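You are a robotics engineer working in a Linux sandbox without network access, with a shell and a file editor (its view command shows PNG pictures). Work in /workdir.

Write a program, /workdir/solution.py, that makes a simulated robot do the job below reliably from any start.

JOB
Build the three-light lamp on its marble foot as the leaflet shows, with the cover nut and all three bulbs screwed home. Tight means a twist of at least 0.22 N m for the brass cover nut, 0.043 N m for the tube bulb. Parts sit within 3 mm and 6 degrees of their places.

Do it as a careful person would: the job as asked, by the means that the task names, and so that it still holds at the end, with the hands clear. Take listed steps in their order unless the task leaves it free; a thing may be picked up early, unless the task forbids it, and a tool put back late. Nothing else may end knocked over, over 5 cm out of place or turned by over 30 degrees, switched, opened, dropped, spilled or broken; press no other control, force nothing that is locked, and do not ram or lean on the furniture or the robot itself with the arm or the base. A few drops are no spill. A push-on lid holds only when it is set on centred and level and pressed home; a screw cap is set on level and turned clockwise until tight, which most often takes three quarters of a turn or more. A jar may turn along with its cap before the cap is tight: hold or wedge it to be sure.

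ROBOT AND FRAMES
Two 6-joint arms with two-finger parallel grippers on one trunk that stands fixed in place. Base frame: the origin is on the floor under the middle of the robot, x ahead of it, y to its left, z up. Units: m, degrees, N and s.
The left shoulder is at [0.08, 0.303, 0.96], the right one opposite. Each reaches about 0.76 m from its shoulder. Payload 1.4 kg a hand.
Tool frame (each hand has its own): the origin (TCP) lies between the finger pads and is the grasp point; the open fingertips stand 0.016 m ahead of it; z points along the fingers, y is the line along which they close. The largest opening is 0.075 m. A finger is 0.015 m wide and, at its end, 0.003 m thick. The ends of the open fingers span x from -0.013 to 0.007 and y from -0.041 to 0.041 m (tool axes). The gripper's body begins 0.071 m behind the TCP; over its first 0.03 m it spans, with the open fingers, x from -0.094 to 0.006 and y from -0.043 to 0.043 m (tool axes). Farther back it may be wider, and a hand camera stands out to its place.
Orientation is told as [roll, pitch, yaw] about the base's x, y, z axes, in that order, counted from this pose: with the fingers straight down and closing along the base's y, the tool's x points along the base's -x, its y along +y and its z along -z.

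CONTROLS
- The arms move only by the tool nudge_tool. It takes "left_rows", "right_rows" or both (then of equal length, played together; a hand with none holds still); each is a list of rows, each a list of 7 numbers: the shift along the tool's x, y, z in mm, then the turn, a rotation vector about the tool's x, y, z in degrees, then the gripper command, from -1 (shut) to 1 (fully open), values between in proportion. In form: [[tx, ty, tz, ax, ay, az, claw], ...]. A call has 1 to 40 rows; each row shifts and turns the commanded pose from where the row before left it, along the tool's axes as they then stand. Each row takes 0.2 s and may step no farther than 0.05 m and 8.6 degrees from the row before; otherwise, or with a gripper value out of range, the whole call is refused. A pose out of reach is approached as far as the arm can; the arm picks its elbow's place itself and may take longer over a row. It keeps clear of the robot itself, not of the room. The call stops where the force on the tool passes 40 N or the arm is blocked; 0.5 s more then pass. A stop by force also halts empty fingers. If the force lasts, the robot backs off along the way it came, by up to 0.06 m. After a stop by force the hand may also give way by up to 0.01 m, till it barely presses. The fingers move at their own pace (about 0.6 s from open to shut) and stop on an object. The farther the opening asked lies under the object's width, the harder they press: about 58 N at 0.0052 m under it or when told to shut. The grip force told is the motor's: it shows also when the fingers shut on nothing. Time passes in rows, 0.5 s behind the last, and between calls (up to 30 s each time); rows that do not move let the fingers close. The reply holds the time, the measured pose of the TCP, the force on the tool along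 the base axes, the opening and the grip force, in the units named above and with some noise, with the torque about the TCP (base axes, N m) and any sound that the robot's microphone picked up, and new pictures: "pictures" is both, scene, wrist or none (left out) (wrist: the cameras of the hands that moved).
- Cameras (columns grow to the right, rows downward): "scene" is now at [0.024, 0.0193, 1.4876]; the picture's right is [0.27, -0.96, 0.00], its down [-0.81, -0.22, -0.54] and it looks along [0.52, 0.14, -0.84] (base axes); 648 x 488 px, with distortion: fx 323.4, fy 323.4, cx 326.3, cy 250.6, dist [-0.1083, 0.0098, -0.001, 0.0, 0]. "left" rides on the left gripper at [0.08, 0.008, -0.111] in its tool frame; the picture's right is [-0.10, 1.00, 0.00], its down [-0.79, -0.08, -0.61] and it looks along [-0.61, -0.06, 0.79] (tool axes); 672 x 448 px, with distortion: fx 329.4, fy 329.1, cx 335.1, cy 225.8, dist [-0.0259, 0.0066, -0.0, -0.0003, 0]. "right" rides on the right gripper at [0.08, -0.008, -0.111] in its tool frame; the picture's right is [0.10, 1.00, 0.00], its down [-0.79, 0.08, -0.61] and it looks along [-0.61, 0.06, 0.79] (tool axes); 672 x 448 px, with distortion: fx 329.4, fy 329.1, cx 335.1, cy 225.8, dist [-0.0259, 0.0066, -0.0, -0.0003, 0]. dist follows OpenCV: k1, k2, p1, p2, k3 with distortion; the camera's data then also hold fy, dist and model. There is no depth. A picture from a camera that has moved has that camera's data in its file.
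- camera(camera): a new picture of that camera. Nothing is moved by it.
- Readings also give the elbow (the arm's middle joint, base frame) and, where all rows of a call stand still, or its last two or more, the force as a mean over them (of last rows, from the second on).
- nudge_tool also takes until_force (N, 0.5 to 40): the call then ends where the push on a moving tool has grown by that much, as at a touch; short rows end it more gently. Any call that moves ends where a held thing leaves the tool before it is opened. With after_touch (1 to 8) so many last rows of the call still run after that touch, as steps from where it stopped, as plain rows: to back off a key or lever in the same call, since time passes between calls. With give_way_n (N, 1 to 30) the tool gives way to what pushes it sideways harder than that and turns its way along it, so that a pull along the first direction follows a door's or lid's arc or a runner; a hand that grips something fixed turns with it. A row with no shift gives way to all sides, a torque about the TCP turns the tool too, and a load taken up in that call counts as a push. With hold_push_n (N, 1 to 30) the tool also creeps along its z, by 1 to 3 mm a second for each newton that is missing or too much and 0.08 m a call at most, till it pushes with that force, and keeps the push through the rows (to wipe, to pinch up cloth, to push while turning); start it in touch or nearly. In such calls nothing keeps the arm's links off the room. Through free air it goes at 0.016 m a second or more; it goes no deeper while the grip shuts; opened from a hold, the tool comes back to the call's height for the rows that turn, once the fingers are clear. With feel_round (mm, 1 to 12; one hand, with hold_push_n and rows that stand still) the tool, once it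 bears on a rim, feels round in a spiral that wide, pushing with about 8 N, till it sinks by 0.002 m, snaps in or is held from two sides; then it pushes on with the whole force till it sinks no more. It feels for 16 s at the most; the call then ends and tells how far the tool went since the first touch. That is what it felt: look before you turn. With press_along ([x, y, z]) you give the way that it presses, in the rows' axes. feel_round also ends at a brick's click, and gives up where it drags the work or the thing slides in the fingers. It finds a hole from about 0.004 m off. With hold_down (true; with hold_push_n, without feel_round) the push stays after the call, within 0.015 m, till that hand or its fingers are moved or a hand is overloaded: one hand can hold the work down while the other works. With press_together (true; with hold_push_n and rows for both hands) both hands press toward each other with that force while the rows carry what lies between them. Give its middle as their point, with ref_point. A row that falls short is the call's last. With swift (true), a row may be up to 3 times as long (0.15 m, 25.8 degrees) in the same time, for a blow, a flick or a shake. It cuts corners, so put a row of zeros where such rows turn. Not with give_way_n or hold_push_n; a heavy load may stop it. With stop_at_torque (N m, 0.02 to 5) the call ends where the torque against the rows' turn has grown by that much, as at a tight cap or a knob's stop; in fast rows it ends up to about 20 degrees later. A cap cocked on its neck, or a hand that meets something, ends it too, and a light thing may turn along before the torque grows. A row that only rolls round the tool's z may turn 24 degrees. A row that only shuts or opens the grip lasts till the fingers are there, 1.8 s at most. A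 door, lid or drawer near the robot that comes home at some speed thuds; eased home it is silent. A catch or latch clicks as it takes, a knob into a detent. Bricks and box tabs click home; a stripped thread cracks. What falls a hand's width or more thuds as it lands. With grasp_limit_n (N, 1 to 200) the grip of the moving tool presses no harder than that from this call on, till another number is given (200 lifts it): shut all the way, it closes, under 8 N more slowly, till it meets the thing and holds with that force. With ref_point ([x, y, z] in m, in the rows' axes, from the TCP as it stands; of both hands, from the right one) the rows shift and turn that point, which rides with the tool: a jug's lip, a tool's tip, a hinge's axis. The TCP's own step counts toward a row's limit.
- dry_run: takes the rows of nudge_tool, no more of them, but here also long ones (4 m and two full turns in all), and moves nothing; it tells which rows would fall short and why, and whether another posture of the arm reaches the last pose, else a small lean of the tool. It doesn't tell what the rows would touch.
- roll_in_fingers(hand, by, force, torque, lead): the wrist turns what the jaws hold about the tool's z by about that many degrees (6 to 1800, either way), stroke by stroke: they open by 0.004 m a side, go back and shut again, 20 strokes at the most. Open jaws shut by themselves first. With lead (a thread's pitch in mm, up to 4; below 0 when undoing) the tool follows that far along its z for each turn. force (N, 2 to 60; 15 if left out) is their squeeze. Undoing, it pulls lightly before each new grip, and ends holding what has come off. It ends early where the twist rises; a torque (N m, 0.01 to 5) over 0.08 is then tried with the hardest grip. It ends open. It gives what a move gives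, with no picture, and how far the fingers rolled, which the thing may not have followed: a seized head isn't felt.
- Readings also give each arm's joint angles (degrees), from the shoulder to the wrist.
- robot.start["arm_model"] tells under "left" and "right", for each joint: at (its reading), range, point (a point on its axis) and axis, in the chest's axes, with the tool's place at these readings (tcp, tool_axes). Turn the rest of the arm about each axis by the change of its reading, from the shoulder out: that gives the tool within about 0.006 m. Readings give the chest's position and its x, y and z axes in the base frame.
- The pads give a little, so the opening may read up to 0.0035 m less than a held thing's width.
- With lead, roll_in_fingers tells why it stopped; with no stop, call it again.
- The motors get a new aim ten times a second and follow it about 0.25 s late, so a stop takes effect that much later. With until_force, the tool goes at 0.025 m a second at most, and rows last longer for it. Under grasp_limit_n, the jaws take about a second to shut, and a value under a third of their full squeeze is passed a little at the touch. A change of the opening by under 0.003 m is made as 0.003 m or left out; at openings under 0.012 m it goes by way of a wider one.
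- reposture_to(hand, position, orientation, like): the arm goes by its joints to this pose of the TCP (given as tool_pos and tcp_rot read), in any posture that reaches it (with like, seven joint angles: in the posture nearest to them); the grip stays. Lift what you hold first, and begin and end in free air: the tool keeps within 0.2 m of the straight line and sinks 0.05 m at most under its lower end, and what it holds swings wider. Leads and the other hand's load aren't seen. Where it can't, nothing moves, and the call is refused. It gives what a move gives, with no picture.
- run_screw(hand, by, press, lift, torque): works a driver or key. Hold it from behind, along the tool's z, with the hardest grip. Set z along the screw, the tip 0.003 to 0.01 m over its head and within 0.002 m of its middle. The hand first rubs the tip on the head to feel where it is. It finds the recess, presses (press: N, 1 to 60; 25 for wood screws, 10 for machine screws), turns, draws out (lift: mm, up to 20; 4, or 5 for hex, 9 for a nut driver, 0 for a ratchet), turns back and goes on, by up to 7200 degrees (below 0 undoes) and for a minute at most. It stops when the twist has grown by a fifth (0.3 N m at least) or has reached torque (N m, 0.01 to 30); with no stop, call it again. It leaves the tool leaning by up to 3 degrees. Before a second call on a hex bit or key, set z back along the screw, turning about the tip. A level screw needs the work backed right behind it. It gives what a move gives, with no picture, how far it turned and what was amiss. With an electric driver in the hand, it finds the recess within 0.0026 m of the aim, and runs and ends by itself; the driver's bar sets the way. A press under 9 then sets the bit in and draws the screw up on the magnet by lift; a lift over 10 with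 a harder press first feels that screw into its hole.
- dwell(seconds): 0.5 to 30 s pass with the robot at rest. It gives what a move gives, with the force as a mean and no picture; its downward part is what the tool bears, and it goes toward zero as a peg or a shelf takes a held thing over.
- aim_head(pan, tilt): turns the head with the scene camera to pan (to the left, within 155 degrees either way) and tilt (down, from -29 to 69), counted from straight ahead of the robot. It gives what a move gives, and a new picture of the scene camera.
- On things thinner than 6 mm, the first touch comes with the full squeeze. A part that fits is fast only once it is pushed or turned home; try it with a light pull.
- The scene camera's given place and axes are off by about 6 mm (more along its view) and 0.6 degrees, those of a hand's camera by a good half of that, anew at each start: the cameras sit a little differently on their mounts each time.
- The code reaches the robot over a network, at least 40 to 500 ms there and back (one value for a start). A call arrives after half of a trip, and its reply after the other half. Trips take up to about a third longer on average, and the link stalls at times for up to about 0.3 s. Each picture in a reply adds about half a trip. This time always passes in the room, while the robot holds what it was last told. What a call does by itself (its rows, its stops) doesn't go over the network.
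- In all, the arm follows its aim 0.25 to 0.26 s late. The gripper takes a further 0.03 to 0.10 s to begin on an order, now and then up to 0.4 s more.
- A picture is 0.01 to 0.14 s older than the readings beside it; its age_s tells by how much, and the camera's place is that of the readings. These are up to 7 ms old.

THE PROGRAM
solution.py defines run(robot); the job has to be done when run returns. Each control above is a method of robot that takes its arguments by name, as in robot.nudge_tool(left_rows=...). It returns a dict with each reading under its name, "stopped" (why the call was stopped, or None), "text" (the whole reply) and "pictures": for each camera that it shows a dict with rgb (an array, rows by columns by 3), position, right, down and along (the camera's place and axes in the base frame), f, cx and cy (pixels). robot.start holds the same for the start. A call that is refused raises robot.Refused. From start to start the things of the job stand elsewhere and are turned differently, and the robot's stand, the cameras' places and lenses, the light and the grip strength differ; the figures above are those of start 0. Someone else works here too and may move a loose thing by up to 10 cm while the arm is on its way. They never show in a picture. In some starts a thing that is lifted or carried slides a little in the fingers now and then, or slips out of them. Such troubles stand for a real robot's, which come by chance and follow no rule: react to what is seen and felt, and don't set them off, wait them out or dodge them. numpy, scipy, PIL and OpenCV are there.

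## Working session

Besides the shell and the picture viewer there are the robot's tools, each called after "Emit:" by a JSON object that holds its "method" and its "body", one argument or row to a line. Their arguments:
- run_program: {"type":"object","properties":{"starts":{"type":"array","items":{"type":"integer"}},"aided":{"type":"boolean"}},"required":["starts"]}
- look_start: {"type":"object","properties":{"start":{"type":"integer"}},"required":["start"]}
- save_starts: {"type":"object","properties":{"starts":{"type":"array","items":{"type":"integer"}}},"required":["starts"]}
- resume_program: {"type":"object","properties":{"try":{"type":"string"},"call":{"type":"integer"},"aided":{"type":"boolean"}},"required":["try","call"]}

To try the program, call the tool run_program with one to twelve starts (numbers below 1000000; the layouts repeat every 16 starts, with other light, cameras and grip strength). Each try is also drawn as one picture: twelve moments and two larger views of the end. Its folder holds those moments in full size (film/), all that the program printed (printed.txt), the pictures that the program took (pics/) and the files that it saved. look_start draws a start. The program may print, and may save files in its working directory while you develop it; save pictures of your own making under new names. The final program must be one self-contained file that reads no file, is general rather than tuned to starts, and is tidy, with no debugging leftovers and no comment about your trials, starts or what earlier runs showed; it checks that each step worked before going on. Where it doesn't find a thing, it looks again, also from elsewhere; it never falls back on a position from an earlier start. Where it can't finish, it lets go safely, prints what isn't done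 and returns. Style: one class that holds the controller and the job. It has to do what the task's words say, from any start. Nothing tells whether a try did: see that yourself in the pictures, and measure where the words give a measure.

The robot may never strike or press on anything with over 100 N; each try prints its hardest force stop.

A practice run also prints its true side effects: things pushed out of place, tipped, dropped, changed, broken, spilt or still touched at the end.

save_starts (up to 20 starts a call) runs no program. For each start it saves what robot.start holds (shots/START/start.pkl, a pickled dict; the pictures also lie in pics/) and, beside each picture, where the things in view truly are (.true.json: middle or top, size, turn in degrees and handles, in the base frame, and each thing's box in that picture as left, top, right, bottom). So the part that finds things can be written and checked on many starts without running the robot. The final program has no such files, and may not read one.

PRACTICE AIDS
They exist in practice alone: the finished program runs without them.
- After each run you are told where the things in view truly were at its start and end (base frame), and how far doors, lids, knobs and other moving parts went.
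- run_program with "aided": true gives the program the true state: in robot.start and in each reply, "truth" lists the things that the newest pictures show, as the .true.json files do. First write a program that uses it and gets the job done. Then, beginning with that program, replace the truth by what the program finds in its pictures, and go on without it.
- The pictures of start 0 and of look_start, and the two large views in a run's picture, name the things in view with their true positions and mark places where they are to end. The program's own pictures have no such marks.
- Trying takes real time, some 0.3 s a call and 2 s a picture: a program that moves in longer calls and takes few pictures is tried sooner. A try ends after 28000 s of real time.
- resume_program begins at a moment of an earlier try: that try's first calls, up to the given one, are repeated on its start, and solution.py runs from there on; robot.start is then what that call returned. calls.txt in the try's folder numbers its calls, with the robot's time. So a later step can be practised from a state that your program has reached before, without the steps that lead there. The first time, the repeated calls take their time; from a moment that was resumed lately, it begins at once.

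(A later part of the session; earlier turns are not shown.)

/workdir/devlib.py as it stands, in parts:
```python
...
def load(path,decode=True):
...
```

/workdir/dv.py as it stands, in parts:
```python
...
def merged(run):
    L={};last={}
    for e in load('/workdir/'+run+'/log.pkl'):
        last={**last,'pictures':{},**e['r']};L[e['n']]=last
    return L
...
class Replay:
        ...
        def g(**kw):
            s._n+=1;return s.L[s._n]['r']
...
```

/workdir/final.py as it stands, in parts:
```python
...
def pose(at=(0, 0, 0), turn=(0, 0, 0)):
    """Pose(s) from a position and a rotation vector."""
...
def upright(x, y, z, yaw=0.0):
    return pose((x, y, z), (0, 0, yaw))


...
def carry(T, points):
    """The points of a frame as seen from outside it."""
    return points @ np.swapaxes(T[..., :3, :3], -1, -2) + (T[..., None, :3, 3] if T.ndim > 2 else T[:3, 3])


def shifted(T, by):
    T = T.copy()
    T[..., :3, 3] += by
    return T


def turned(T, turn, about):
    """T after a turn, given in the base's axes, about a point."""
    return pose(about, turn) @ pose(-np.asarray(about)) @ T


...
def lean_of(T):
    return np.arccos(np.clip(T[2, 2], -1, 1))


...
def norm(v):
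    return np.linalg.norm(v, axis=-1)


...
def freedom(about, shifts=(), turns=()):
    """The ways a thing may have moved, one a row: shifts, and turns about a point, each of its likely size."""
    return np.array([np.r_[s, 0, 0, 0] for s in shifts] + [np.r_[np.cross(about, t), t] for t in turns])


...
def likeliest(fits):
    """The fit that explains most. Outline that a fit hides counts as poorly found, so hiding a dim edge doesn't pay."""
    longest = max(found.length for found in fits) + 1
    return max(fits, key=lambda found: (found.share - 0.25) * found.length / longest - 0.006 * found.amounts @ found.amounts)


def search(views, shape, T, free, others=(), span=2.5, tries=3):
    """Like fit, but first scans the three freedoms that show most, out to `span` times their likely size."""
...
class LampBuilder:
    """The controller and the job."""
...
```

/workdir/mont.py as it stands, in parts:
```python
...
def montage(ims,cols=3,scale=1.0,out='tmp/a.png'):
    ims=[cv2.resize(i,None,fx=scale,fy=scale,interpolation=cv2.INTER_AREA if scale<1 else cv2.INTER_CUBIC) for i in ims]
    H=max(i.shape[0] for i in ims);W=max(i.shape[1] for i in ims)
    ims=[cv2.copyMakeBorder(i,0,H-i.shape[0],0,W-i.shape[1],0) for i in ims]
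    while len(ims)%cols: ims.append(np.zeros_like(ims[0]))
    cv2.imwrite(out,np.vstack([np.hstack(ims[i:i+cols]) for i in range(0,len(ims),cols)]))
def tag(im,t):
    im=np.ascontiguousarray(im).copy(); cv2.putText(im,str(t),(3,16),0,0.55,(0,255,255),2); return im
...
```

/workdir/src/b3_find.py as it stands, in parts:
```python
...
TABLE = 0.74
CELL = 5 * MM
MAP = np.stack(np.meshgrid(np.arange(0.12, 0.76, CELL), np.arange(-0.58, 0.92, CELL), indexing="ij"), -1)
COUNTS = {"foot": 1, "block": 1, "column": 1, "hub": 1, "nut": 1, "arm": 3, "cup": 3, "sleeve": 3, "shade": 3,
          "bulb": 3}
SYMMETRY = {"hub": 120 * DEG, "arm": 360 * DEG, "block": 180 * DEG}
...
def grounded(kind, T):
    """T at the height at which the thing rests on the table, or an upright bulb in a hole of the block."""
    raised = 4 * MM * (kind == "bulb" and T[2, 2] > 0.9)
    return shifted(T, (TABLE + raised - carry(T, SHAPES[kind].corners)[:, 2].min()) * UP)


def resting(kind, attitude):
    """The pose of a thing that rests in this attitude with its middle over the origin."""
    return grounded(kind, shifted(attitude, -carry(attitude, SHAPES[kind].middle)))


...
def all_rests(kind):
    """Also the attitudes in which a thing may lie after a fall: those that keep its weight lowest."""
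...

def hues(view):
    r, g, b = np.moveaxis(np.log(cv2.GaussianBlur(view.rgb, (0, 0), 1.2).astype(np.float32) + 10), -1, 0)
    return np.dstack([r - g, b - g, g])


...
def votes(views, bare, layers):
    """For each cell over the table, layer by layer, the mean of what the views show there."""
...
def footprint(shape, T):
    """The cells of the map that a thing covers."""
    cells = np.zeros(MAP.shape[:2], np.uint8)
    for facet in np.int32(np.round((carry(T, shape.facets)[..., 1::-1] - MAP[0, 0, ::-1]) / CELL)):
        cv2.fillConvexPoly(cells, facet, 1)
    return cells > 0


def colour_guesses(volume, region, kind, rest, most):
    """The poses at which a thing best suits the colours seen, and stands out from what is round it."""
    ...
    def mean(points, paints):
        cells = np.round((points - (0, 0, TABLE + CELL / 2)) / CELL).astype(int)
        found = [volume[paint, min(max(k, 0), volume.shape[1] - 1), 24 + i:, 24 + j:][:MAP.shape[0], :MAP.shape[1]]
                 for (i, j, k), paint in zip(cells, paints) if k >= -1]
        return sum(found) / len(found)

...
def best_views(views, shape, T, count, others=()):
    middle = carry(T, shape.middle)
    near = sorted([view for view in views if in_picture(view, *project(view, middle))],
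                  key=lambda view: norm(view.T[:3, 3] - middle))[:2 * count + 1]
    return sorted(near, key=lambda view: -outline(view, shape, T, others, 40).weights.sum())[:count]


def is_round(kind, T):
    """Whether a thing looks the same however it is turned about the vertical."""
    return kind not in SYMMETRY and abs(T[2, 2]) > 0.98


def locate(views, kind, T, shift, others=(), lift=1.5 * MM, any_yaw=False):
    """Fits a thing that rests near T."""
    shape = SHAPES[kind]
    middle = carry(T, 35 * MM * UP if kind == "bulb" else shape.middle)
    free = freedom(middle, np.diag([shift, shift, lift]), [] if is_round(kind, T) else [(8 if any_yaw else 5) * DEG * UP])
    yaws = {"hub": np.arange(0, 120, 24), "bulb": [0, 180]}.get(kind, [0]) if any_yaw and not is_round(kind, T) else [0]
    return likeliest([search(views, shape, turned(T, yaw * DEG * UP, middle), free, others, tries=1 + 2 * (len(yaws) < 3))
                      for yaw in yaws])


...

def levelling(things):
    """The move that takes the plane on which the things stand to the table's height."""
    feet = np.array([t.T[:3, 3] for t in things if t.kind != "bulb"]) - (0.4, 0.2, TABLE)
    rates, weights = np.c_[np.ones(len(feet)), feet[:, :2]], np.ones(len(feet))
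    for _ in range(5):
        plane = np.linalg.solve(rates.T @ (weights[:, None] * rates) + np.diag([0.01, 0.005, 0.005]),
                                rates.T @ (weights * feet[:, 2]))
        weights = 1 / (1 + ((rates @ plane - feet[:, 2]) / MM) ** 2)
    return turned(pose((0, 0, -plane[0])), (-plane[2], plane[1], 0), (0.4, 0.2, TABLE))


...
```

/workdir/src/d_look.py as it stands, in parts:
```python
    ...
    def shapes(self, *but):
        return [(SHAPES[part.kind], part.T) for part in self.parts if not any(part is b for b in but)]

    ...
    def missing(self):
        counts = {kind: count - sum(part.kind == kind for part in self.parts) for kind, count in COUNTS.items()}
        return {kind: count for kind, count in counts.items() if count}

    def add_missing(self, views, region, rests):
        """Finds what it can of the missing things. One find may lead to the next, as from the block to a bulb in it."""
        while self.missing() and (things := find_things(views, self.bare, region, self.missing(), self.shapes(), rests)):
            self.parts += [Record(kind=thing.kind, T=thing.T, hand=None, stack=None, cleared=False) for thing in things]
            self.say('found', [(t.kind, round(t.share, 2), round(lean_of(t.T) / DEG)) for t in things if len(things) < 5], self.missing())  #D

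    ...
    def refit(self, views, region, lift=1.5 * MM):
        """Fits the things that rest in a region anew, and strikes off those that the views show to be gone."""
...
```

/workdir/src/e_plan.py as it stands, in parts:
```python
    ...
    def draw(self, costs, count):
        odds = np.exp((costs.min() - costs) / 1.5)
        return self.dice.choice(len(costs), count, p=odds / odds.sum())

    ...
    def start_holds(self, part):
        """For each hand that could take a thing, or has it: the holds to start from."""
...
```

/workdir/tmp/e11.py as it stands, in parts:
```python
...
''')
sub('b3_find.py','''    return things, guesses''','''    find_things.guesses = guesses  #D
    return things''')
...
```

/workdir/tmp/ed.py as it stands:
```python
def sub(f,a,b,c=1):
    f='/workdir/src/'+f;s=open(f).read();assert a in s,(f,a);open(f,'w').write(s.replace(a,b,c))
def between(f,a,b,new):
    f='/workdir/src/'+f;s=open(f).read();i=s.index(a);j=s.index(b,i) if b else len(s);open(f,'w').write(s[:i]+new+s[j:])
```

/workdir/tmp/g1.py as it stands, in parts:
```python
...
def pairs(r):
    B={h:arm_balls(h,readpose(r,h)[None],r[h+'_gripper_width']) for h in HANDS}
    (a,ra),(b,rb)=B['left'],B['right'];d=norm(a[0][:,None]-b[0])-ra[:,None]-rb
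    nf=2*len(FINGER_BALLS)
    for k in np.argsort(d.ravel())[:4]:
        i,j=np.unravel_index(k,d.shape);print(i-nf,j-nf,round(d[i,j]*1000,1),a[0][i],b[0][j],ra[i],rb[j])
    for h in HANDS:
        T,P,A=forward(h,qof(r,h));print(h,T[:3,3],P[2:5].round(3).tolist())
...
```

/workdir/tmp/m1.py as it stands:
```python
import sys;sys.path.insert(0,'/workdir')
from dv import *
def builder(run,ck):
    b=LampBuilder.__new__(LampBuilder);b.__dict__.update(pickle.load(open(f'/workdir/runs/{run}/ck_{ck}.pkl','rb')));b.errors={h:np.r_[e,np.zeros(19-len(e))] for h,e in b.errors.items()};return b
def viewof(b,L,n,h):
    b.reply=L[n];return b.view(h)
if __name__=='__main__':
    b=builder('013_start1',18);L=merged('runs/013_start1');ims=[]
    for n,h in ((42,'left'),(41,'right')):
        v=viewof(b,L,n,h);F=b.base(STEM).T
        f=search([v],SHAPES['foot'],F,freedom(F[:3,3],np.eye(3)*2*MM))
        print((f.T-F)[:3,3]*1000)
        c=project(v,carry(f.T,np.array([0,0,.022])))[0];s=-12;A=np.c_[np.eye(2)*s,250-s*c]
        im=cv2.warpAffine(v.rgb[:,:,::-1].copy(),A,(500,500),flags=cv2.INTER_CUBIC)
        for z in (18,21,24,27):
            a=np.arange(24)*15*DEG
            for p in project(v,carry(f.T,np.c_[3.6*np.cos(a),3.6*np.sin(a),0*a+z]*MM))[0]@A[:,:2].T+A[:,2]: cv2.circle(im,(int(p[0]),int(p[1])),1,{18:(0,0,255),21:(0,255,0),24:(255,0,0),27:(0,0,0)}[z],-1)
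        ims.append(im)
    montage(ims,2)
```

```bash
cd /workdir && cat src/b1_shapes.py
```

```text
# ---------------------------------------------------------------- shapes

BRASS, RED, BLUE, WHITE, BLACK, WOOD, BARE, STEEL = range(8)


class Shape:
    """A skin of four-cornered facets, from lofts: (rings of corners in mm, paint)."""

    def __init__(self, *lofts, spacing=2.0, blank=lambda x, y, z: False):
        self.lofts, corners, facets, edges, paints = lofts, [], [], [], []
        for rings, paint in lofts:
            n, m = rings.shape[:2]
            v = sum(map(len, corners)) + np.arange(n * m).reshape(n, m)
            f = sum(map(len, facets)) + np.arange((n - 1) * m).reshape(n - 1, m)
            w = np.roll(v, -1, 1)
            corners.append(rings.reshape(-1, 3) * MM)
            facets.append(np.stack([v[:-1], w[:-1], w[1:], v[1:]], -1).reshape(-1, 4))
            edges += [np.stack([v[1:-1], w[1:-1], f[:-1], f[1:]], -1).reshape(-1, 4),
                      np.stack([v[1:], v[:-1], np.roll(f, 1, 1), f], -1).reshape(-1, 4)]
            paints.append(np.full(f.size, paint))
        self.corners, edges = np.vstack(corners), np.vstack(edges)
        self.facets, self.paints = self.corners[np.vstack(facets)], np.concatenate(paints)
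        areas = np.cross(self.facets[:, 2] - self.facets[:, 0], self.facets[:, 3] - self.facets[:, 1]) / 2
        self.normals, self.areas = unit(areas), norm(areas)
        lengths = norm(self.corners[edges[:, 1]] - self.corners[edges[:, 0]])
        counts = np.ceil(lengths / (spacing * MM) - 1e-3).astype(int)
        which = np.repeat(np.arange(len(edges)), counts)
        self.edges = edges[which]
        self.share = (np.arange(len(which)) - (np.cumsum(counts) - counts)[which] + 0.5) / counts[which]
        start, end = self.corners[self.edges[:, 0]], self.corners[self.edges[:, 1]]
        self.spots, self.along = start + self.share[:, None] * (end - start), unit(end - start)
        self.lengths = (lengths / np.maximum(counts, 1))[which]
        self.sides = self.normals[self.edges[:, 2:]]
        self.crease = (((self.sides[:, 0] * self.sides[:, 1]).sum(1) < np.cos(50 * DEG))
                       & ~np.asarray(blank(*self.spots.T / MM)))
        self.middle = (self.corners.min(0) + self.corners.max(0)) / 2
        self.centre = self.areas @ self.facets.mean(1) / self.areas.sum()
        self.radius = norm(self.corners - self.middle).max()
        self.skin = thinned(self.spots, 5 * MM)

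    def lofts_at(self, T):
        return [(carry(T, rings * MM) / MM, paint) for rings, paint in self.lofts]


def thinned(points, cell):
    return points[np.unique(np.floor(points / cell), axis=0, return_index=True)[1]]


def lathe(paint, profile, sides=32, at=(0, 0, 0)):
    """A turned body. The profile is r, z, r, z ... from the bottom's middle round the outside."""
    r, z = np.reshape(profile, (-1, 2)).T[..., None]
    angle = np.arange(sides) * 2 * np.pi / sides
    r = r * (1 + (np.pi / sides) ** 2 / 6)
    return np.stack(np.broadcast_arrays(r * np.cos(angle), r * np.sin(angle), z), -1) + at, paint


def stack(paint, outlines, heights):
    """A body through level outlines, closed at both ends."""
    rings = [np.c_[outline, np.full(len(outline), z)] for outline, z in zip(outlines, heights)]
    return np.array([rings[0] * 0 + rings[0].mean(0), *rings, rings[-1] * 0 + rings[-1].mean(0)]), paint


def oblong(x0, x1, y0, y1):
    return np.array([[x0, y0], [x1, y0], [x1, y1], [x0, y1]], float)


def spun(loft, angle):
    return carry(upright(0, 0, 0, angle), loft[0]), loft[1]


def hub_shape(rim=29.0, floor=6.5, top=17.2, slot=8.2, flare=9.7, boss=9.0, boss_top=20.2, pin_top=21.3):
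    def sector(half):
        angle = np.linspace(np.arcsin(half / rim), 120 * DEG - np.arcsin(half / rim), 9)
        return np.vstack([(half / np.sqrt(3), half), rim * np.c_[np.cos(angle), np.sin(angle)]])

    third = [(stack(BRASS, [sector(slot), sector(slot), sector(flare)], [floor, top - 2.5, top])[0][1:], BRASS),
             lathe(STEEL, [2.9, floor, 2.9, pin_top - 2.5, 1.3, pin_top, 0, pin_top], 12, (PIN / MM, 0, 0))]
    plate = lathe(BRASS, [0, 0, rim, 0, rim, floor, boss, floor, boss, boss_top, 4, boss_top, 4, 0], 36)
    return Shape(plate, *[spun(loft, k * 120 * DEG) for loft in third for k in range(3)],
                 blank=lambda x, y, z: (abs(z - floor) < 0.1) & (np.cos(3 * np.arctan2(y, x)) < 0.6))


def arm_shape(base=14.4, seat=25.0, tube=9.65, inner=-83.3, outer=-60.2, half=7.55, high=13.9, neck=5.8):
    x, z = np.linspace(outer, 1 - base, 11), 7 + 12.2 * np.sin(np.linspace(0, np.pi, 11)) ** 1.5
    slope = np.arctan(np.gradient(z, x))[:, None]
    c, s = neck * np.cos(np.arange(12) * 30 * DEG), neck * np.sin(np.arange(12) * 30 * DEG)
    bow = np.stack(np.broadcast_arrays(x[:, None] - s * np.sin(slope), c, z[:, None] + s * np.cos(slope)), -1)
    return Shape(lathe(BLACK, [0, 0, base, 0, base, seat, tube, seat, tube, seat + 0.1]),
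                 lathe(BRASS, [tube, seat, tube, 78.5, tube - 1.2, 80, 7.45, 80, 7.45, 60]),
                 stack(BLACK, [oblong(inner, outer, -half, half)] * 2, [0, high]), (bow, BLACK),
                 lathe(BLACK, [3.1, high, 3.1, high + 0.1, 0, high + 0.1], 12, (-EYE / MM, 0, 0)))


def finger_shape(side):
    z, x, inner, outer = np.array([[-76, -94, 3, 25], [-53, -80, 3, 25], [-32, -45, 1.5, 17.5], [-10, -26, 0, 8],
                                   [0, -17, 0, 6], [15, -4, 0, 3]]).T
    y = np.sort([side * inner, side * outer], 0)
    return Shape(stack(BLACK, [oblong(x[k], 7, *y[:, k]) for k in range(6)], z))


PIN, EYE = 19.8 * MM, 74.9 * MM        # hub's middle to a pin; an arm's tube to its eye
HOLES = (-52, 0, 52)                   # mm along the block
FINGERS = {side: finger_shape(side) for side in (1, -1)}
PALM = Shape(stack(BLACK, [oblong(-94, 8, -43, 43)] * 2, [-105, -62]))
SHAPES = {
    "foot": Shape(lathe(WHITE, [0, 0, 67.8, 0, 67.8, 14.1, 61.5, 18.3, 3.65, 22.6], 48),
                  lathe(BRASS, [3.65, 22.6, 3.65, 115, 2.5, 118, 0, 118], 16), spacing=3),
    "column": Shape(lathe(RED, [0, 0, 24, 0, 24, 4.7, 15.2, 9.9, 20.5, 17, 22.8, 25, 21.4, 30, 17.3, 38, 12.4, 46.1,
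                                20.6, 53, 20.6, 58, 4.2, 58, 4.2, 40])),
    "hub": hub_shape(),
    "arm": arm_shape(),
    "nut": Shape(lathe(BRASS, [0, 0, 27, 0, 27, 2.1, 12, 6.3, 12, 19.1, 13.85, 22.8, 13.95, 28.8, 12.3, 34, 9.1, 38.2,
                               4.8, 41, 0, 41.9])),
    "cup": Shape(lathe(BRASS, [12.5, 0, 23, 0, 25.5, 10.6, 22.9, 10.6, 20.9, 2.6, 10.1, 2.6, 12.5, 0])),
    "sleeve": Shape(lathe(WHITE, [0, 0, 13.45, 0, 13.45, 37, 18.95, 37, 18.95, 40, 13.4, 40, 13.4, 48.2, 12.2, 50,
                                  9.9, 50, 9.9, 20])),
    "bulb": Shape(lathe(STEEL, [0, 0, 4.1, 0, 6.5, 2.8, 6.5, 13.9, 0, 13.9], 24),
                  lathe(WHITE, [0, 13.9, 9, 13.9, 12, 21.4, 12, 47, 9.55, 54.2, 4.1, 57.6, 0, 57.7], 24)),
    "shade": Shape(lathe(BLUE, [46.5, 0, 48, 0, 27.8, 69, 26.7, 69.6], 40),
                   lathe(WHITE, [26.7, 69.6, 26.7, 69.7, 23.7, 69.7, 23.7, 60], 40), spacing=3),
    "block": Shape(stack(WOOD, [oblong(-80, 80, -22, 22)] * 2, [0, 18]),
                   *[lathe(WOOD, [7.2, 18, 7.2, 18.1, 0, 18.1], 16, (x, 0, 0)) for x in HOLES], spacing=3),
}


def hand_shapes(tool, opening):
    return [(PALM, tool)] + [(FINGERS[s], tool @ pose((0, s * opening / 2, 0))) for s in (1, -1)]


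def joined(things, about=np.zeros(3), within=np.inf):
    """Several things, given as (shape, pose), as one shape that is fitted by its edges near a point."""
    def gathered(name, moves):
        return np.concatenate([getattr(shape, name) @ T[:3, :3].T + moves * T[:3, 3] for shape, T in things])

    spots, corners = gathered("spots", 1), gathered("corners", 1)
    distances, middle = norm(spots - about), (corners.min(0) + corners.max(0)) / 2
    near = distances < max(within, distances.min() + within / 3)
    return Record(spots=spots[near], along=gathered("along", 0)[near], sides=gathered("sides", 0)[near],
                  lengths=np.concatenate([shape.lengths for shape, _ in things])[near],
                  crease=np.concatenate([shape.crease for shape, _ in things])[near], corners=corners, middle=middle,
                  facets=gathered("facets", 1), normals=gathered("normals", 0), radius=norm(corners - middle).max())
```

```bash
cd /workdir && cat > tmp/k1.py <<'E'
"""for each failed trial in 038: the seek marks and picture calls"""
import sys,re,glob;sys.path.insert(0,'/workdir')
from dv import *
ims=[]
cases=[]
for d in sorted(glob.glob('runs/038_start*')):
    L=open(d+'/dev.txt').read().split('\n');seeks=[];drop=None
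    for l in L:
        if '===== trial' in l: seeks=[]
        if '===== seek' in l: seeks.append(int(l.split()[0]))
        if ' DROP ' in l: drop=l
        if 'RESULT' in l and 'FAIL' in l:
            cases.append((d[5:],seeks,int(l.split()[0]),l.split()[2],drop,l))
pickle.dump(cases,open('tmp/cases038.pkl','wb'))
last=None
for run,seeks,end,kind,drop,l in cases:
    print(run,seeks,end,drop)
    if run!=last: L=merged('runs/'+run);last=run
    pics=[(n,c,p) for n in range(seeks[0]+1,end+1) for c,p in L[n]['pictures'].items()]
    n,c,p=pics[0]
    ims.append(tag(cv2.resize(p['rgb'][::-1,::-1,::-1].copy(),None,fx=.6,fy=.6,interpolation=cv2.INTER_AREA),f"{run[9:]} {n} {kind}"))
montage(ims,4)
E
python tmp/k1.py
```

```text
038_start0 [145, 166] 184 142 DROP cup 5 [48.3 25.6 90. ]
038_start12 [36, 57] 75 33 DROP shade 5 [44.4 16.2 85.4]
038_start12 [128, 149] 167 125 DROP sleeve 0 [30.9 27.4 81.3]
038_start12 [177, 198] 216 174 DROP bulb 0 [ 26.9 -12.5  82.1]
038_start12 [326] 330 323 DROP shade 10 [48.1 19.2 91.4]
038_start15 [36, 57] 75 33 DROP shade 5 [40.8 14.8 85.6]
038_start15 [246, 267] 285 243 DROP shade 10 [45.1 18.7 86.5]
038_start2 [114, 135] 153 111 DROP sleeve 0 [35.9 30.1 81.7]
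038_start2 [192] 196 189 DROP arm 6 [39.1 -3.7 91. ]
038_start2 [221, 242] 260 218 DROP sleeve 8 [34.6 11.4 88.7]
038_start3 [211, 233] 252 208 DROP bulb 0 [ 30.6 -36.1  82.4]
038_start3 [263, 284] 302 260 DROP arm 0 [ 29.  -31.   81.1]
038_start5 [104, 125] 144 101 DROP hub 6 [ 38.7 -13.   90.3]
038_start5 [284, 305] 323 281 DROP bulb 3 [26.1 -8.5 85. ]
038_start5 [335, 356] 374 332 DROP arm 0 [37.6 -2.9 84.7]
038_start6 [200, 221] 239 197 DROP shade 6 [48.  35.5 97.4]
038_start6 [250, 271] 289 247 DROP sleeve 0 [34.9 36.8 81.6]
038_start6 [314, 335] 356 311 DROP arm 5 [36.2 -6.8 92.1]
038_start9 [22, 43] 61 19 DROP arm 0 [ 28.2 -34.1  81.4]
038_start9 [86] 107 83 DROP column 6 [32.6  5.2 87.9]
038_start9 [237, 258] 276 234 DROP arm 7 [37.5 -7.  90.7]
038_start9 [340] 360 337 DROP arm 5 [36.5 -4.9 89.2]
038_start9 [371, 392] 410 368 DROP shade 7 [45.6 14.9 95.2]
```

View /workdir/tmp/a.png

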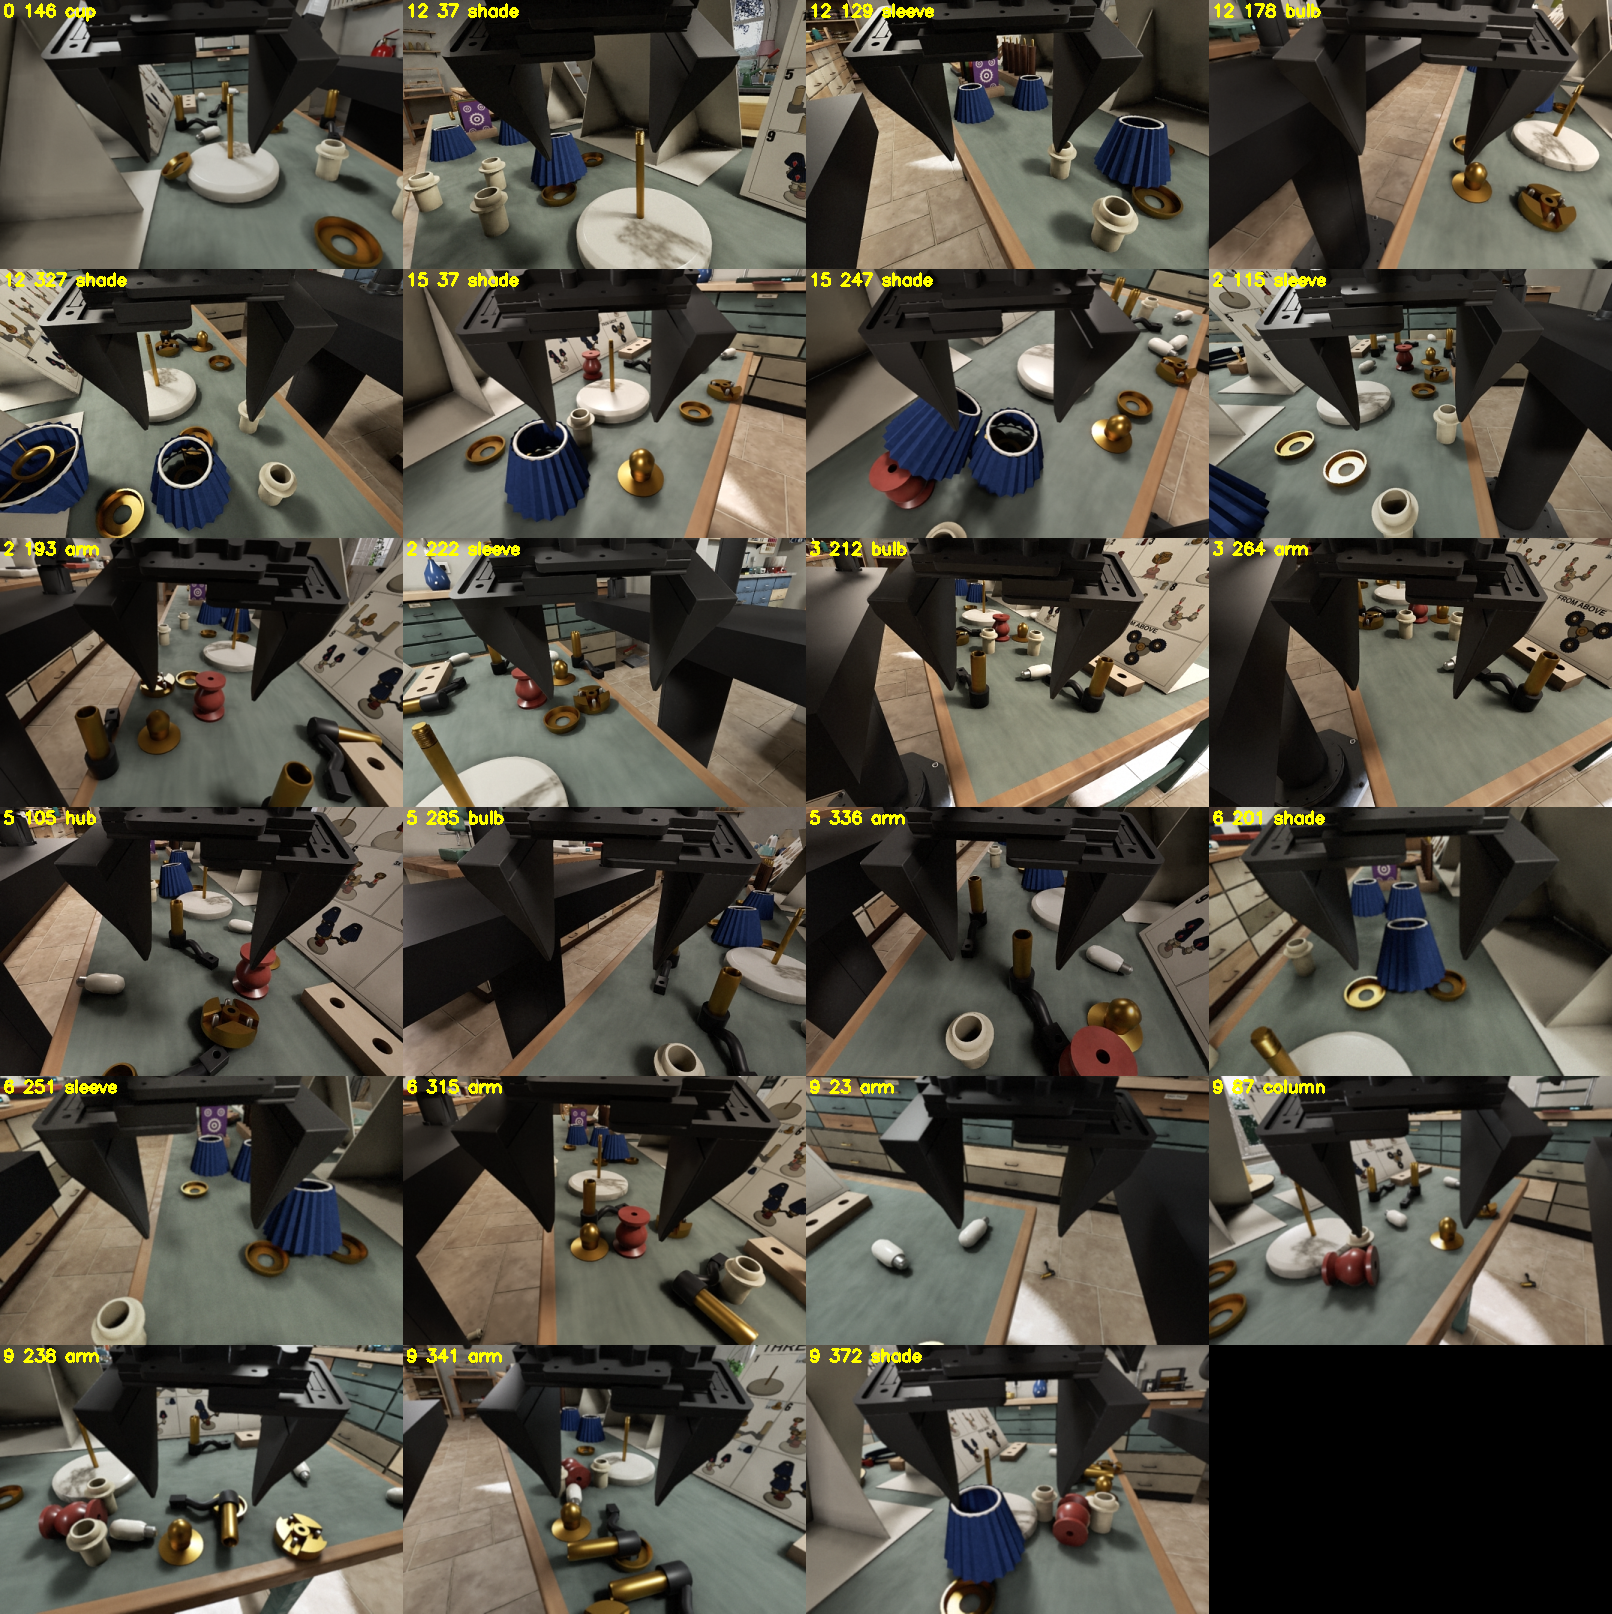

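```bash
cd /workdir && cp -r src src_038 && cat > tmp/e12.py <<'E'
import sys;sys.path.insert(0,'/workdir/tmp')
from ed import *
sub('b3_find.py','''def hues(view):''','''def leaning_rests(kind):
    """Poses in which a thing may lean on others, or lie on top of one."""
    attitudes = [pose(turn=(0, pitch * DEG, 0)) @ upright(0, 0, 0, spin * DEG)
                 for pitch in range(15, 180, 20) for spin in range(0, 360, 30 if kind == "arm" else 360)]
    return [resting(kind, attitude) for attitude in attitudes] + [shifted(rest, 0.018 * UP) for rest in all_rests(kind)]


def hues(view):''')
between('b3_find.py','def locate(','def levelling(','''def locate(views, kind, T, shift, others=(), lift=1.5 * MM, any_yaw=False, lean=0.0):
    """Fits a thing that rests near T."""
    shape = SHAPES[kind]
    middle = carry(T, 35 * MM * UP if kind == "bulb" else shape.middle)
    turns = lean * T[:3, :2 + (kind in SYMMETRY)].T if lean else [] if is_round(kind, T) else [(8 if any_yaw else 5) * DEG * UP]
    free = freedom(middle, np.diag([shift, shift, lift]), turns)
    yaws = {"hub": np.arange(0, 120, 24), "bulb": [0, 180]}.get(kind, [0]) if any_yaw and not is_round(kind, T) else [0]
    axis = T[:3, 2] if kind == "hub" else UP
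    return likeliest([search(views, shape, turned(T, yaw * DEG * axis, middle), free, others, tries=1 + 2 * (len(yaws) < 3))
                      for yaw in yaws])


def overlap(a, b, leaning):
    """Whether two things, given as (shape, pose), take up the same place on the table or, if they may lean, in space."""
    if leaning:
        a, b = sorted((carry(T, shape.skin) for shape, T in (a, b)), key=len)
        return (cKDTree(b).query(a)[0] < 4 * MM).mean() > 0.25
    a, b = footprint(*a), footprint(*b)
    return (a & b).sum() > 0.25 * min(a.sum(), b.sum())


def find_things(views, bare, region, wanted, known, rests):
    """Finds up to the wanted number of each kind in a region of the map, apart from the known (shape, pose) pairs."""
    volume = np.moveaxis(votes(views, bare, TABLE + CELL * (np.arange(16) + 0.5)), -1, 0)
    leaning, taken, guesses = rests is leaning_rests, [], []
    for shape, T in known:
        cells, heights = footprint(shape, T), carry(T, shape.corners)[:, 2] - TABLE
        if heights.min() < 0.01:
            volume[:, :int(heights.max() / CELL) + 1, cells] = 0
            if shape is not SHAPES["block"]:
                taken, region = taken + [(shape, T)], region & (~cells | leaning)
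    volume = np.pad(volume, ((0, 0), (0, 0), (24, 24), (24, 24)))
    for kind, count in wanted.items():
        starts = [start for rest in rests(kind) for start in colour_guesses(volume, region, kind, rest, 2 * count + 4)]
        starts = sorted(starts, key=lambda start: -start[1])[:50]
        if kind == "bulb":
            starts += [(grounded(kind, T @ pose((x * MM, 0, 0))), 0.5)
                       for shape, T in known if shape is SHAPES["block"] for x in HOLES]
        for T, colour in starts:
            seen = best_views(views, SHAPES[kind], T, 3, known)
            found = locate(seen, kind, T, 3 * MM, known, (1.5 + 2 * leaning) * MM, True, 7 * DEG * leaning)
            if leaning and found.share > 0.3:
                found = locate(seen, kind, found.T, 2 * MM, known, 2 * MM, lean=5 * DEG)
            guesses.append(Record(kind=kind, T=found.T, share=found.share, colour=colour,
                                  merit=(found.share + 0.3 * min(colour, 0.5)) * min(1, found.length / 150)))
    things = []
    for guess in sorted(guesses, key=lambda g: -g.merit):
        if guess.merit > 0.55 and sum(t.kind == guess.kind for t in things) < wanted[guess.kind]:
            if guess.kind == "block" or not any(overlap((SHAPES[guess.kind], guess.T), thing, leaning) for thing in taken):
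                things.append(guess)
                taken += [(SHAPES[guess.kind], guess.T)] * (guess.kind != "block")
    find_things.guesses = guesses  #D
    return things


''')
E
python tmp/e12.py && cat > tmp/k2.py <<'E'
"""leaning finder on the failed 038 seeks"""
import sys;sys.path.insert(0,'/workdir');sys.path.insert(0,'/workdir/tmp')
from m1 import *
LampBuilder.say=lambda s,*a:None;LampBuilder.show=lambda s,*a:None
cases=pickle.load(open('tmp/cases038.pkl','rb'));ims=[];C0=dict(COUNTS)
for i in map(int,sys.argv[2].split(',')):
    run,seeks,end,kind,drop,l=cases[i];L=merged('runs/'+run);b=builder(run,seeks[0]);COUNTS.update(C0)
    for k,c in b.missing().items(): COUNTS[k]-=c-(k==kind)
    pics=[(n,c) for n in range(seeks[0]+1,end+1) for c in L[n]['pictures']][:3]
    V=[viewof(b,L,n,c) for n,c in pics];dist=norm(MAP-b.traces[0][:2]);t=time.time()
    b.refit(V,dist<.13);print(i,run,kind,'missing',b.missing());n0=len(b.parts)
    for rests in (all_rests,leaning_rests):
        if b.missing():
            b.add_missing(V,b.region&(dist<.22),rests)
            print('   ',rests.__name__,[(p.kind,round(lean_of(p.T)/DEG)) for p in b.parts[n0:]],round(time.time()-t),'s',[(g.kind,round(g.merit,2),round(g.share,2),round(g.colour,2),round(lean_of(g.T)/DEG)) for g in sorted(find_things.guesses,key=lambda g:-g.merit)[:4]],flush=True)
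    for p in b.parts[n0:]:
        print('    holds',p.kind,{h:round(float(s.costs.min()),1) for h,s in b.start_holds(p).items()})
        for v in V[:2]: ims.append(draw(v,[(SHAPES[p.kind],p.T)],200,f'{i} {p.kind}',b.shapes(p)))
montage(ims,8);import shutil;shutil.copy('tmp/a.png',f'tmp/{sys.argv[1]}.png')
E
(OMP_NUM_THREADS=1 timeout 560 python tmp/k2.py k2a 0,1,5,6,12,14 > tmp/k2a.txt 2>&1 &  OMP_NUM_THREADS=1 timeout 560 python tmp/k2.py k2b 15,20,22,2,3,11,13 > tmp/k2b.txt 2>&1; wait); cat tmp/k2a.txt tmp/k2b.txt | sed 's/np.float[0-9]*//g'
```

```text
0 038_start0 cup missing {'cup': 1}
    all_rests [] 1 s [('cup', (0.33), 0.26, (0.21), 180), ('cup', (0.29), 0.25, (0.12), 0), ('cup', (0.25), 0.22, (0.1), 0), ('cup', (0.24), 0.15, (0.3), 0)]
    leaning_rests [('cup', 32)] 9 s [('cup', (0.87), 0.74, (0.45), 32), ('cup', (0.71), 0.57, (0.47), 150), ('cup', (0.69), 0.62, (0.25), 175), ('cup', (0.65), 0.52, (0.43), 1)]
    holds cup {'left': 1.9}
1 038_start12 shade missing {'shade': 1}
    all_rests [] 2 s [('shade', 0.5, 0.35, (0.5), 0), ('shade', (0.3), 0.16, (0.47), 106), ('shade', (0.23), 0.14, (0.3), 106), ('shade', (0.22), 0.1, (0.38), 106)]
    leaning_rests [] 9 s [('shade', (0.4), 0.26, (0.47), 15), ('shade', (0.34), 0.24, (0.33), 9), ('shade', (0.34), 0.23, (0.36), 12), ('shade', (0.32), 0.19, (0.44), 107)]
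5 038_start15 shade missing {'cup': 1, 'shade': 1}
    all_rests [('shade', 0)] 3 s [('cup', (0.27), 0.25, (0.06), 0), ('cup', (0.18), 0.16, (0.07), 0), ('cup', (0.13), 0.11, (0.06), 0), ('cup', (0.02), 0.0, (0.06), 0)]
    leaning_rests [('shade', 0), ('cup', 1)] 9 s [('cup', 0.77, 0.62, (0.51), 1), ('cup', (0.73), 0.61, (0.4), 175), ('cup', (0.72), 0.63, (0.32), 178), ('cup', (0.72), 0.67, (0.19), 9)]
    holds shade {'left': 0.0, 'right': 1.1}
    holds cup {'left': 0.0, 'right': 0.0}
6 038_start15 shade missing {'cup': 1, 'shade': 1}
    all_rests [] 3 s [('shade', (0.43), 0.32, (0.36), 106), ('shade', (0.37), 0.25, (0.4), 106), ('shade', (0.36), 0.24, (0.38), 180), ('cup', (0.29), 0.25, (0.14), 0)]
    leaning_rests [('cup', 3), ('shade', 45)] 16 s [('cup', (0.96), 0.83, (0.44), 3), ('cup', (0.93), 0.86, (0.21), 4), ('cup', 0.84, 0.69, (0.54), 151), ('cup', (0.82), 0.72, (0.33), 178)]
    holds cup {'left': 0.1, 'right': 0.2}
    holds shade {'left': 0.8, 'right': 3.1}
12 038_start5 hub missing {'column': 1, 'hub': 1}
    all_rests [('column', 0)] 8 s [('hub', (0.47), 0.36, (0.37), 180), ('hub', (0.29), 0.22, (0.25), 180), ('hub', (0.27), 0.14, (0.43), 0), ('hub', (0.27), 0.19, (0.26), 0)]
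    leaning_rests [('column', 0), ('hub', 89)] 21 s [('hub', (0.69), 0.54, (0.58), 89), ('hub', (0.58), 0.64, (0.69), 96), ('hub', (0.48), 0.38, (0.33), 172), ('hub', (0.44), 0.33, (0.39), 57)]
    holds column {'left': 0.5, 'right': 0.0}
    holds hub {}
14 038_start5 arm missing {'arm': 1}
    all_rests [] 2 s [('arm', (0.5), 0.37, (0.45), 0), ('arm', 0.5, 0.35, (0.53), 0), ('arm', (0.43), 0.31, (0.4), 0), ('arm', (0.39), 0.27, (0.4), 0)]
    leaning_rests [] 13 s [('arm', (0.44), 0.29, (0.47), 8), ('arm', (0.42), 0.29, (0.41), 71), ('arm', (0.41), 0.3, (0.39), 115), ('arm', (0.4), 0.28, (0.37), 114)]
15 038_start6 shade missing {'cup': 1, 'shade': 1}
    all_rests [] 3 s [('cup', (0.44), 0.35, (0.29), 0), ('shade', (0.42), 0.31, (0.35), 0), ('shade', (0.36), 0.27, (0.28), 106), ('cup', (0.32), 0.25, (0.26), 180)]
    leaning_rests [('shade', 112), ('cup', 6)] 16 s [('cup', (0.63), 0.53, (0.33), 167), ('shade', (0.57), 0.49, (0.26), 112), ('cup', (0.55), 0.44, (0.36), 6), ('cup', (0.52), 0.43, (0.29), 93)]
    holds shade {'left': 6.9}
    holds cup {'left': 0.1}
20 038_start9 arm missing {'arm': 1, 'cup': 1, 'bulb': 1}
    all_rests [('bulb', 90)] 8 s [('arm', (0.51), 0.38, (0.42), 96), ('arm', (0.32), 0.25, (0.22), 96), ('arm', (0.3), 0.23, (0.23), 0), ('arm', (0.29), 0.22, (0.21), 96)]
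    leaning_rests [('bulb', 90), ('cup', 25), ('arm', 87)] 26 s [('cup', (0.76), 0.69, (0.26), 25), ('cup', (0.74), 0.68, (0.2), 25), ('arm', (0.55), 0.43, (0.43), 87), ('cup', (0.49), 0.42, (0.22), 158)]
    holds bulb {'left': 0.6, 'right': 2.1}
    holds cup {'right': 2.4}
    holds arm {'left': 0.3, 'right': 0.2}
22 038_start9 shade missing {'shade': 1}
    all_rests [] 2 s [('shade', (0.29), 0.17, (0.38), 106), ('shade', (0.28), 0.18, (0.35), 0), ('shade', (0.27), 0.22, (0.17), 106), ('shade', (0.25), 0.19, (0.2), 106)]
    leaning_rests [('shade', 8)] 9 s [('shade', (0.8), 0.72, (0.27), 8), ('shade', (0.49), 0.37, (0.37), 4), ('shade', (0.48), 0.36, (0.37), 4), ('shade', (0.47), 0.42, (0.17), 6)]
    holds shade {'left': 0.0, 'right': 1.3}
2 038_start12 sleeve missing {'sleeve': 1}
    all_rests [] 2 s [('sleeve', (0.25), 0.17, (0.26), 82), ('sleeve', (0.22), 0.12, (0.33), 82), ('sleeve', (0.21), 0.12, (0.29), 82), ('sleeve', (0.15), 0.09, (0.18), 0)]
    leaning_rests [] 7 s [('sleeve', (0.45), 0.36, (0.29), 142), ('sleeve', (0.32), 0.24, (0.27), 5), ('sleeve', (0.32), 0.23, (0.27), 121), ('sleeve', (0.28), 0.2, (0.29), 151)]
3 038_start12 bulb missing {'bulb': 1}
    all_rests [] 1 s [('bulb', 0.46, 0.31, (0.5), 90), ('bulb', 0.44, 0.29, (0.52), 90), ('bulb', (0.41), 0.34, (0.24), 90), ('bulb', (0.31), 0.23, (0.26), 90)]
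    leaning_rests [('bulb', 39)] 8 s [('bulb', (0.65), 0.58, (0.4), 39), ('bulb', (0.61), 0.56, (0.46), 21), ('bulb', (0.56), 0.42, (0.46), 55), ('bulb', (0.54), 0.4, (0.45), 54)]
    holds bulb {'left': 5.9, 'right': 2.4}
11 038_start3 arm missing {'arm': 1}
    all_rests [] 3 s [('arm', (0.26), 0.19, (0.26), 96), ('arm', (0.26), 0.2, (0.21), 96), ('arm', (0.26), 0.18, (0.26), 0), ('arm', (0.24), 0.17, (0.25), 0)]
    leaning_rests [] 13 s [('arm', (0.55), 0.44, (0.34), 16), ('arm', (0.45), 0.34, (0.36), 84), ('arm', (0.41), 0.28, (0.42), 126), ('arm', (0.38), 0.27, (0.37), 33)]
13 038_start5 bulb missing {'bulb': 1}
    all_rests [] 1 s [('bulb', (0.32), 0.21, (0.37), 90), ('bulb', (0.23), 0.13, (0.33), 90), ('bulb', (0.21), 0.21, 0.5, 0), ('bulb', (0.21), 0.1, (0.34), 90)]
    leaning_rests [] 10 s [('bulb', (0.45), 0.33, (0.42), 40), ('bulb', 0.41, 0.26, (0.51), 79), ('bulb', 0.39, 0.24, (0.52), 88), ('bulb', 0.38, 0.23, (0.53), 93)]
```

```bash
cd /workdir && python -c "
import cv2,numpy as np
a,b=cv2.imread('tmp/k2a.png'),cv2.imread('tmp/k2b.png');cv2.imwrite('tmp/a.png',np.vstack([a,b]))"
```

```text
(no output)
```

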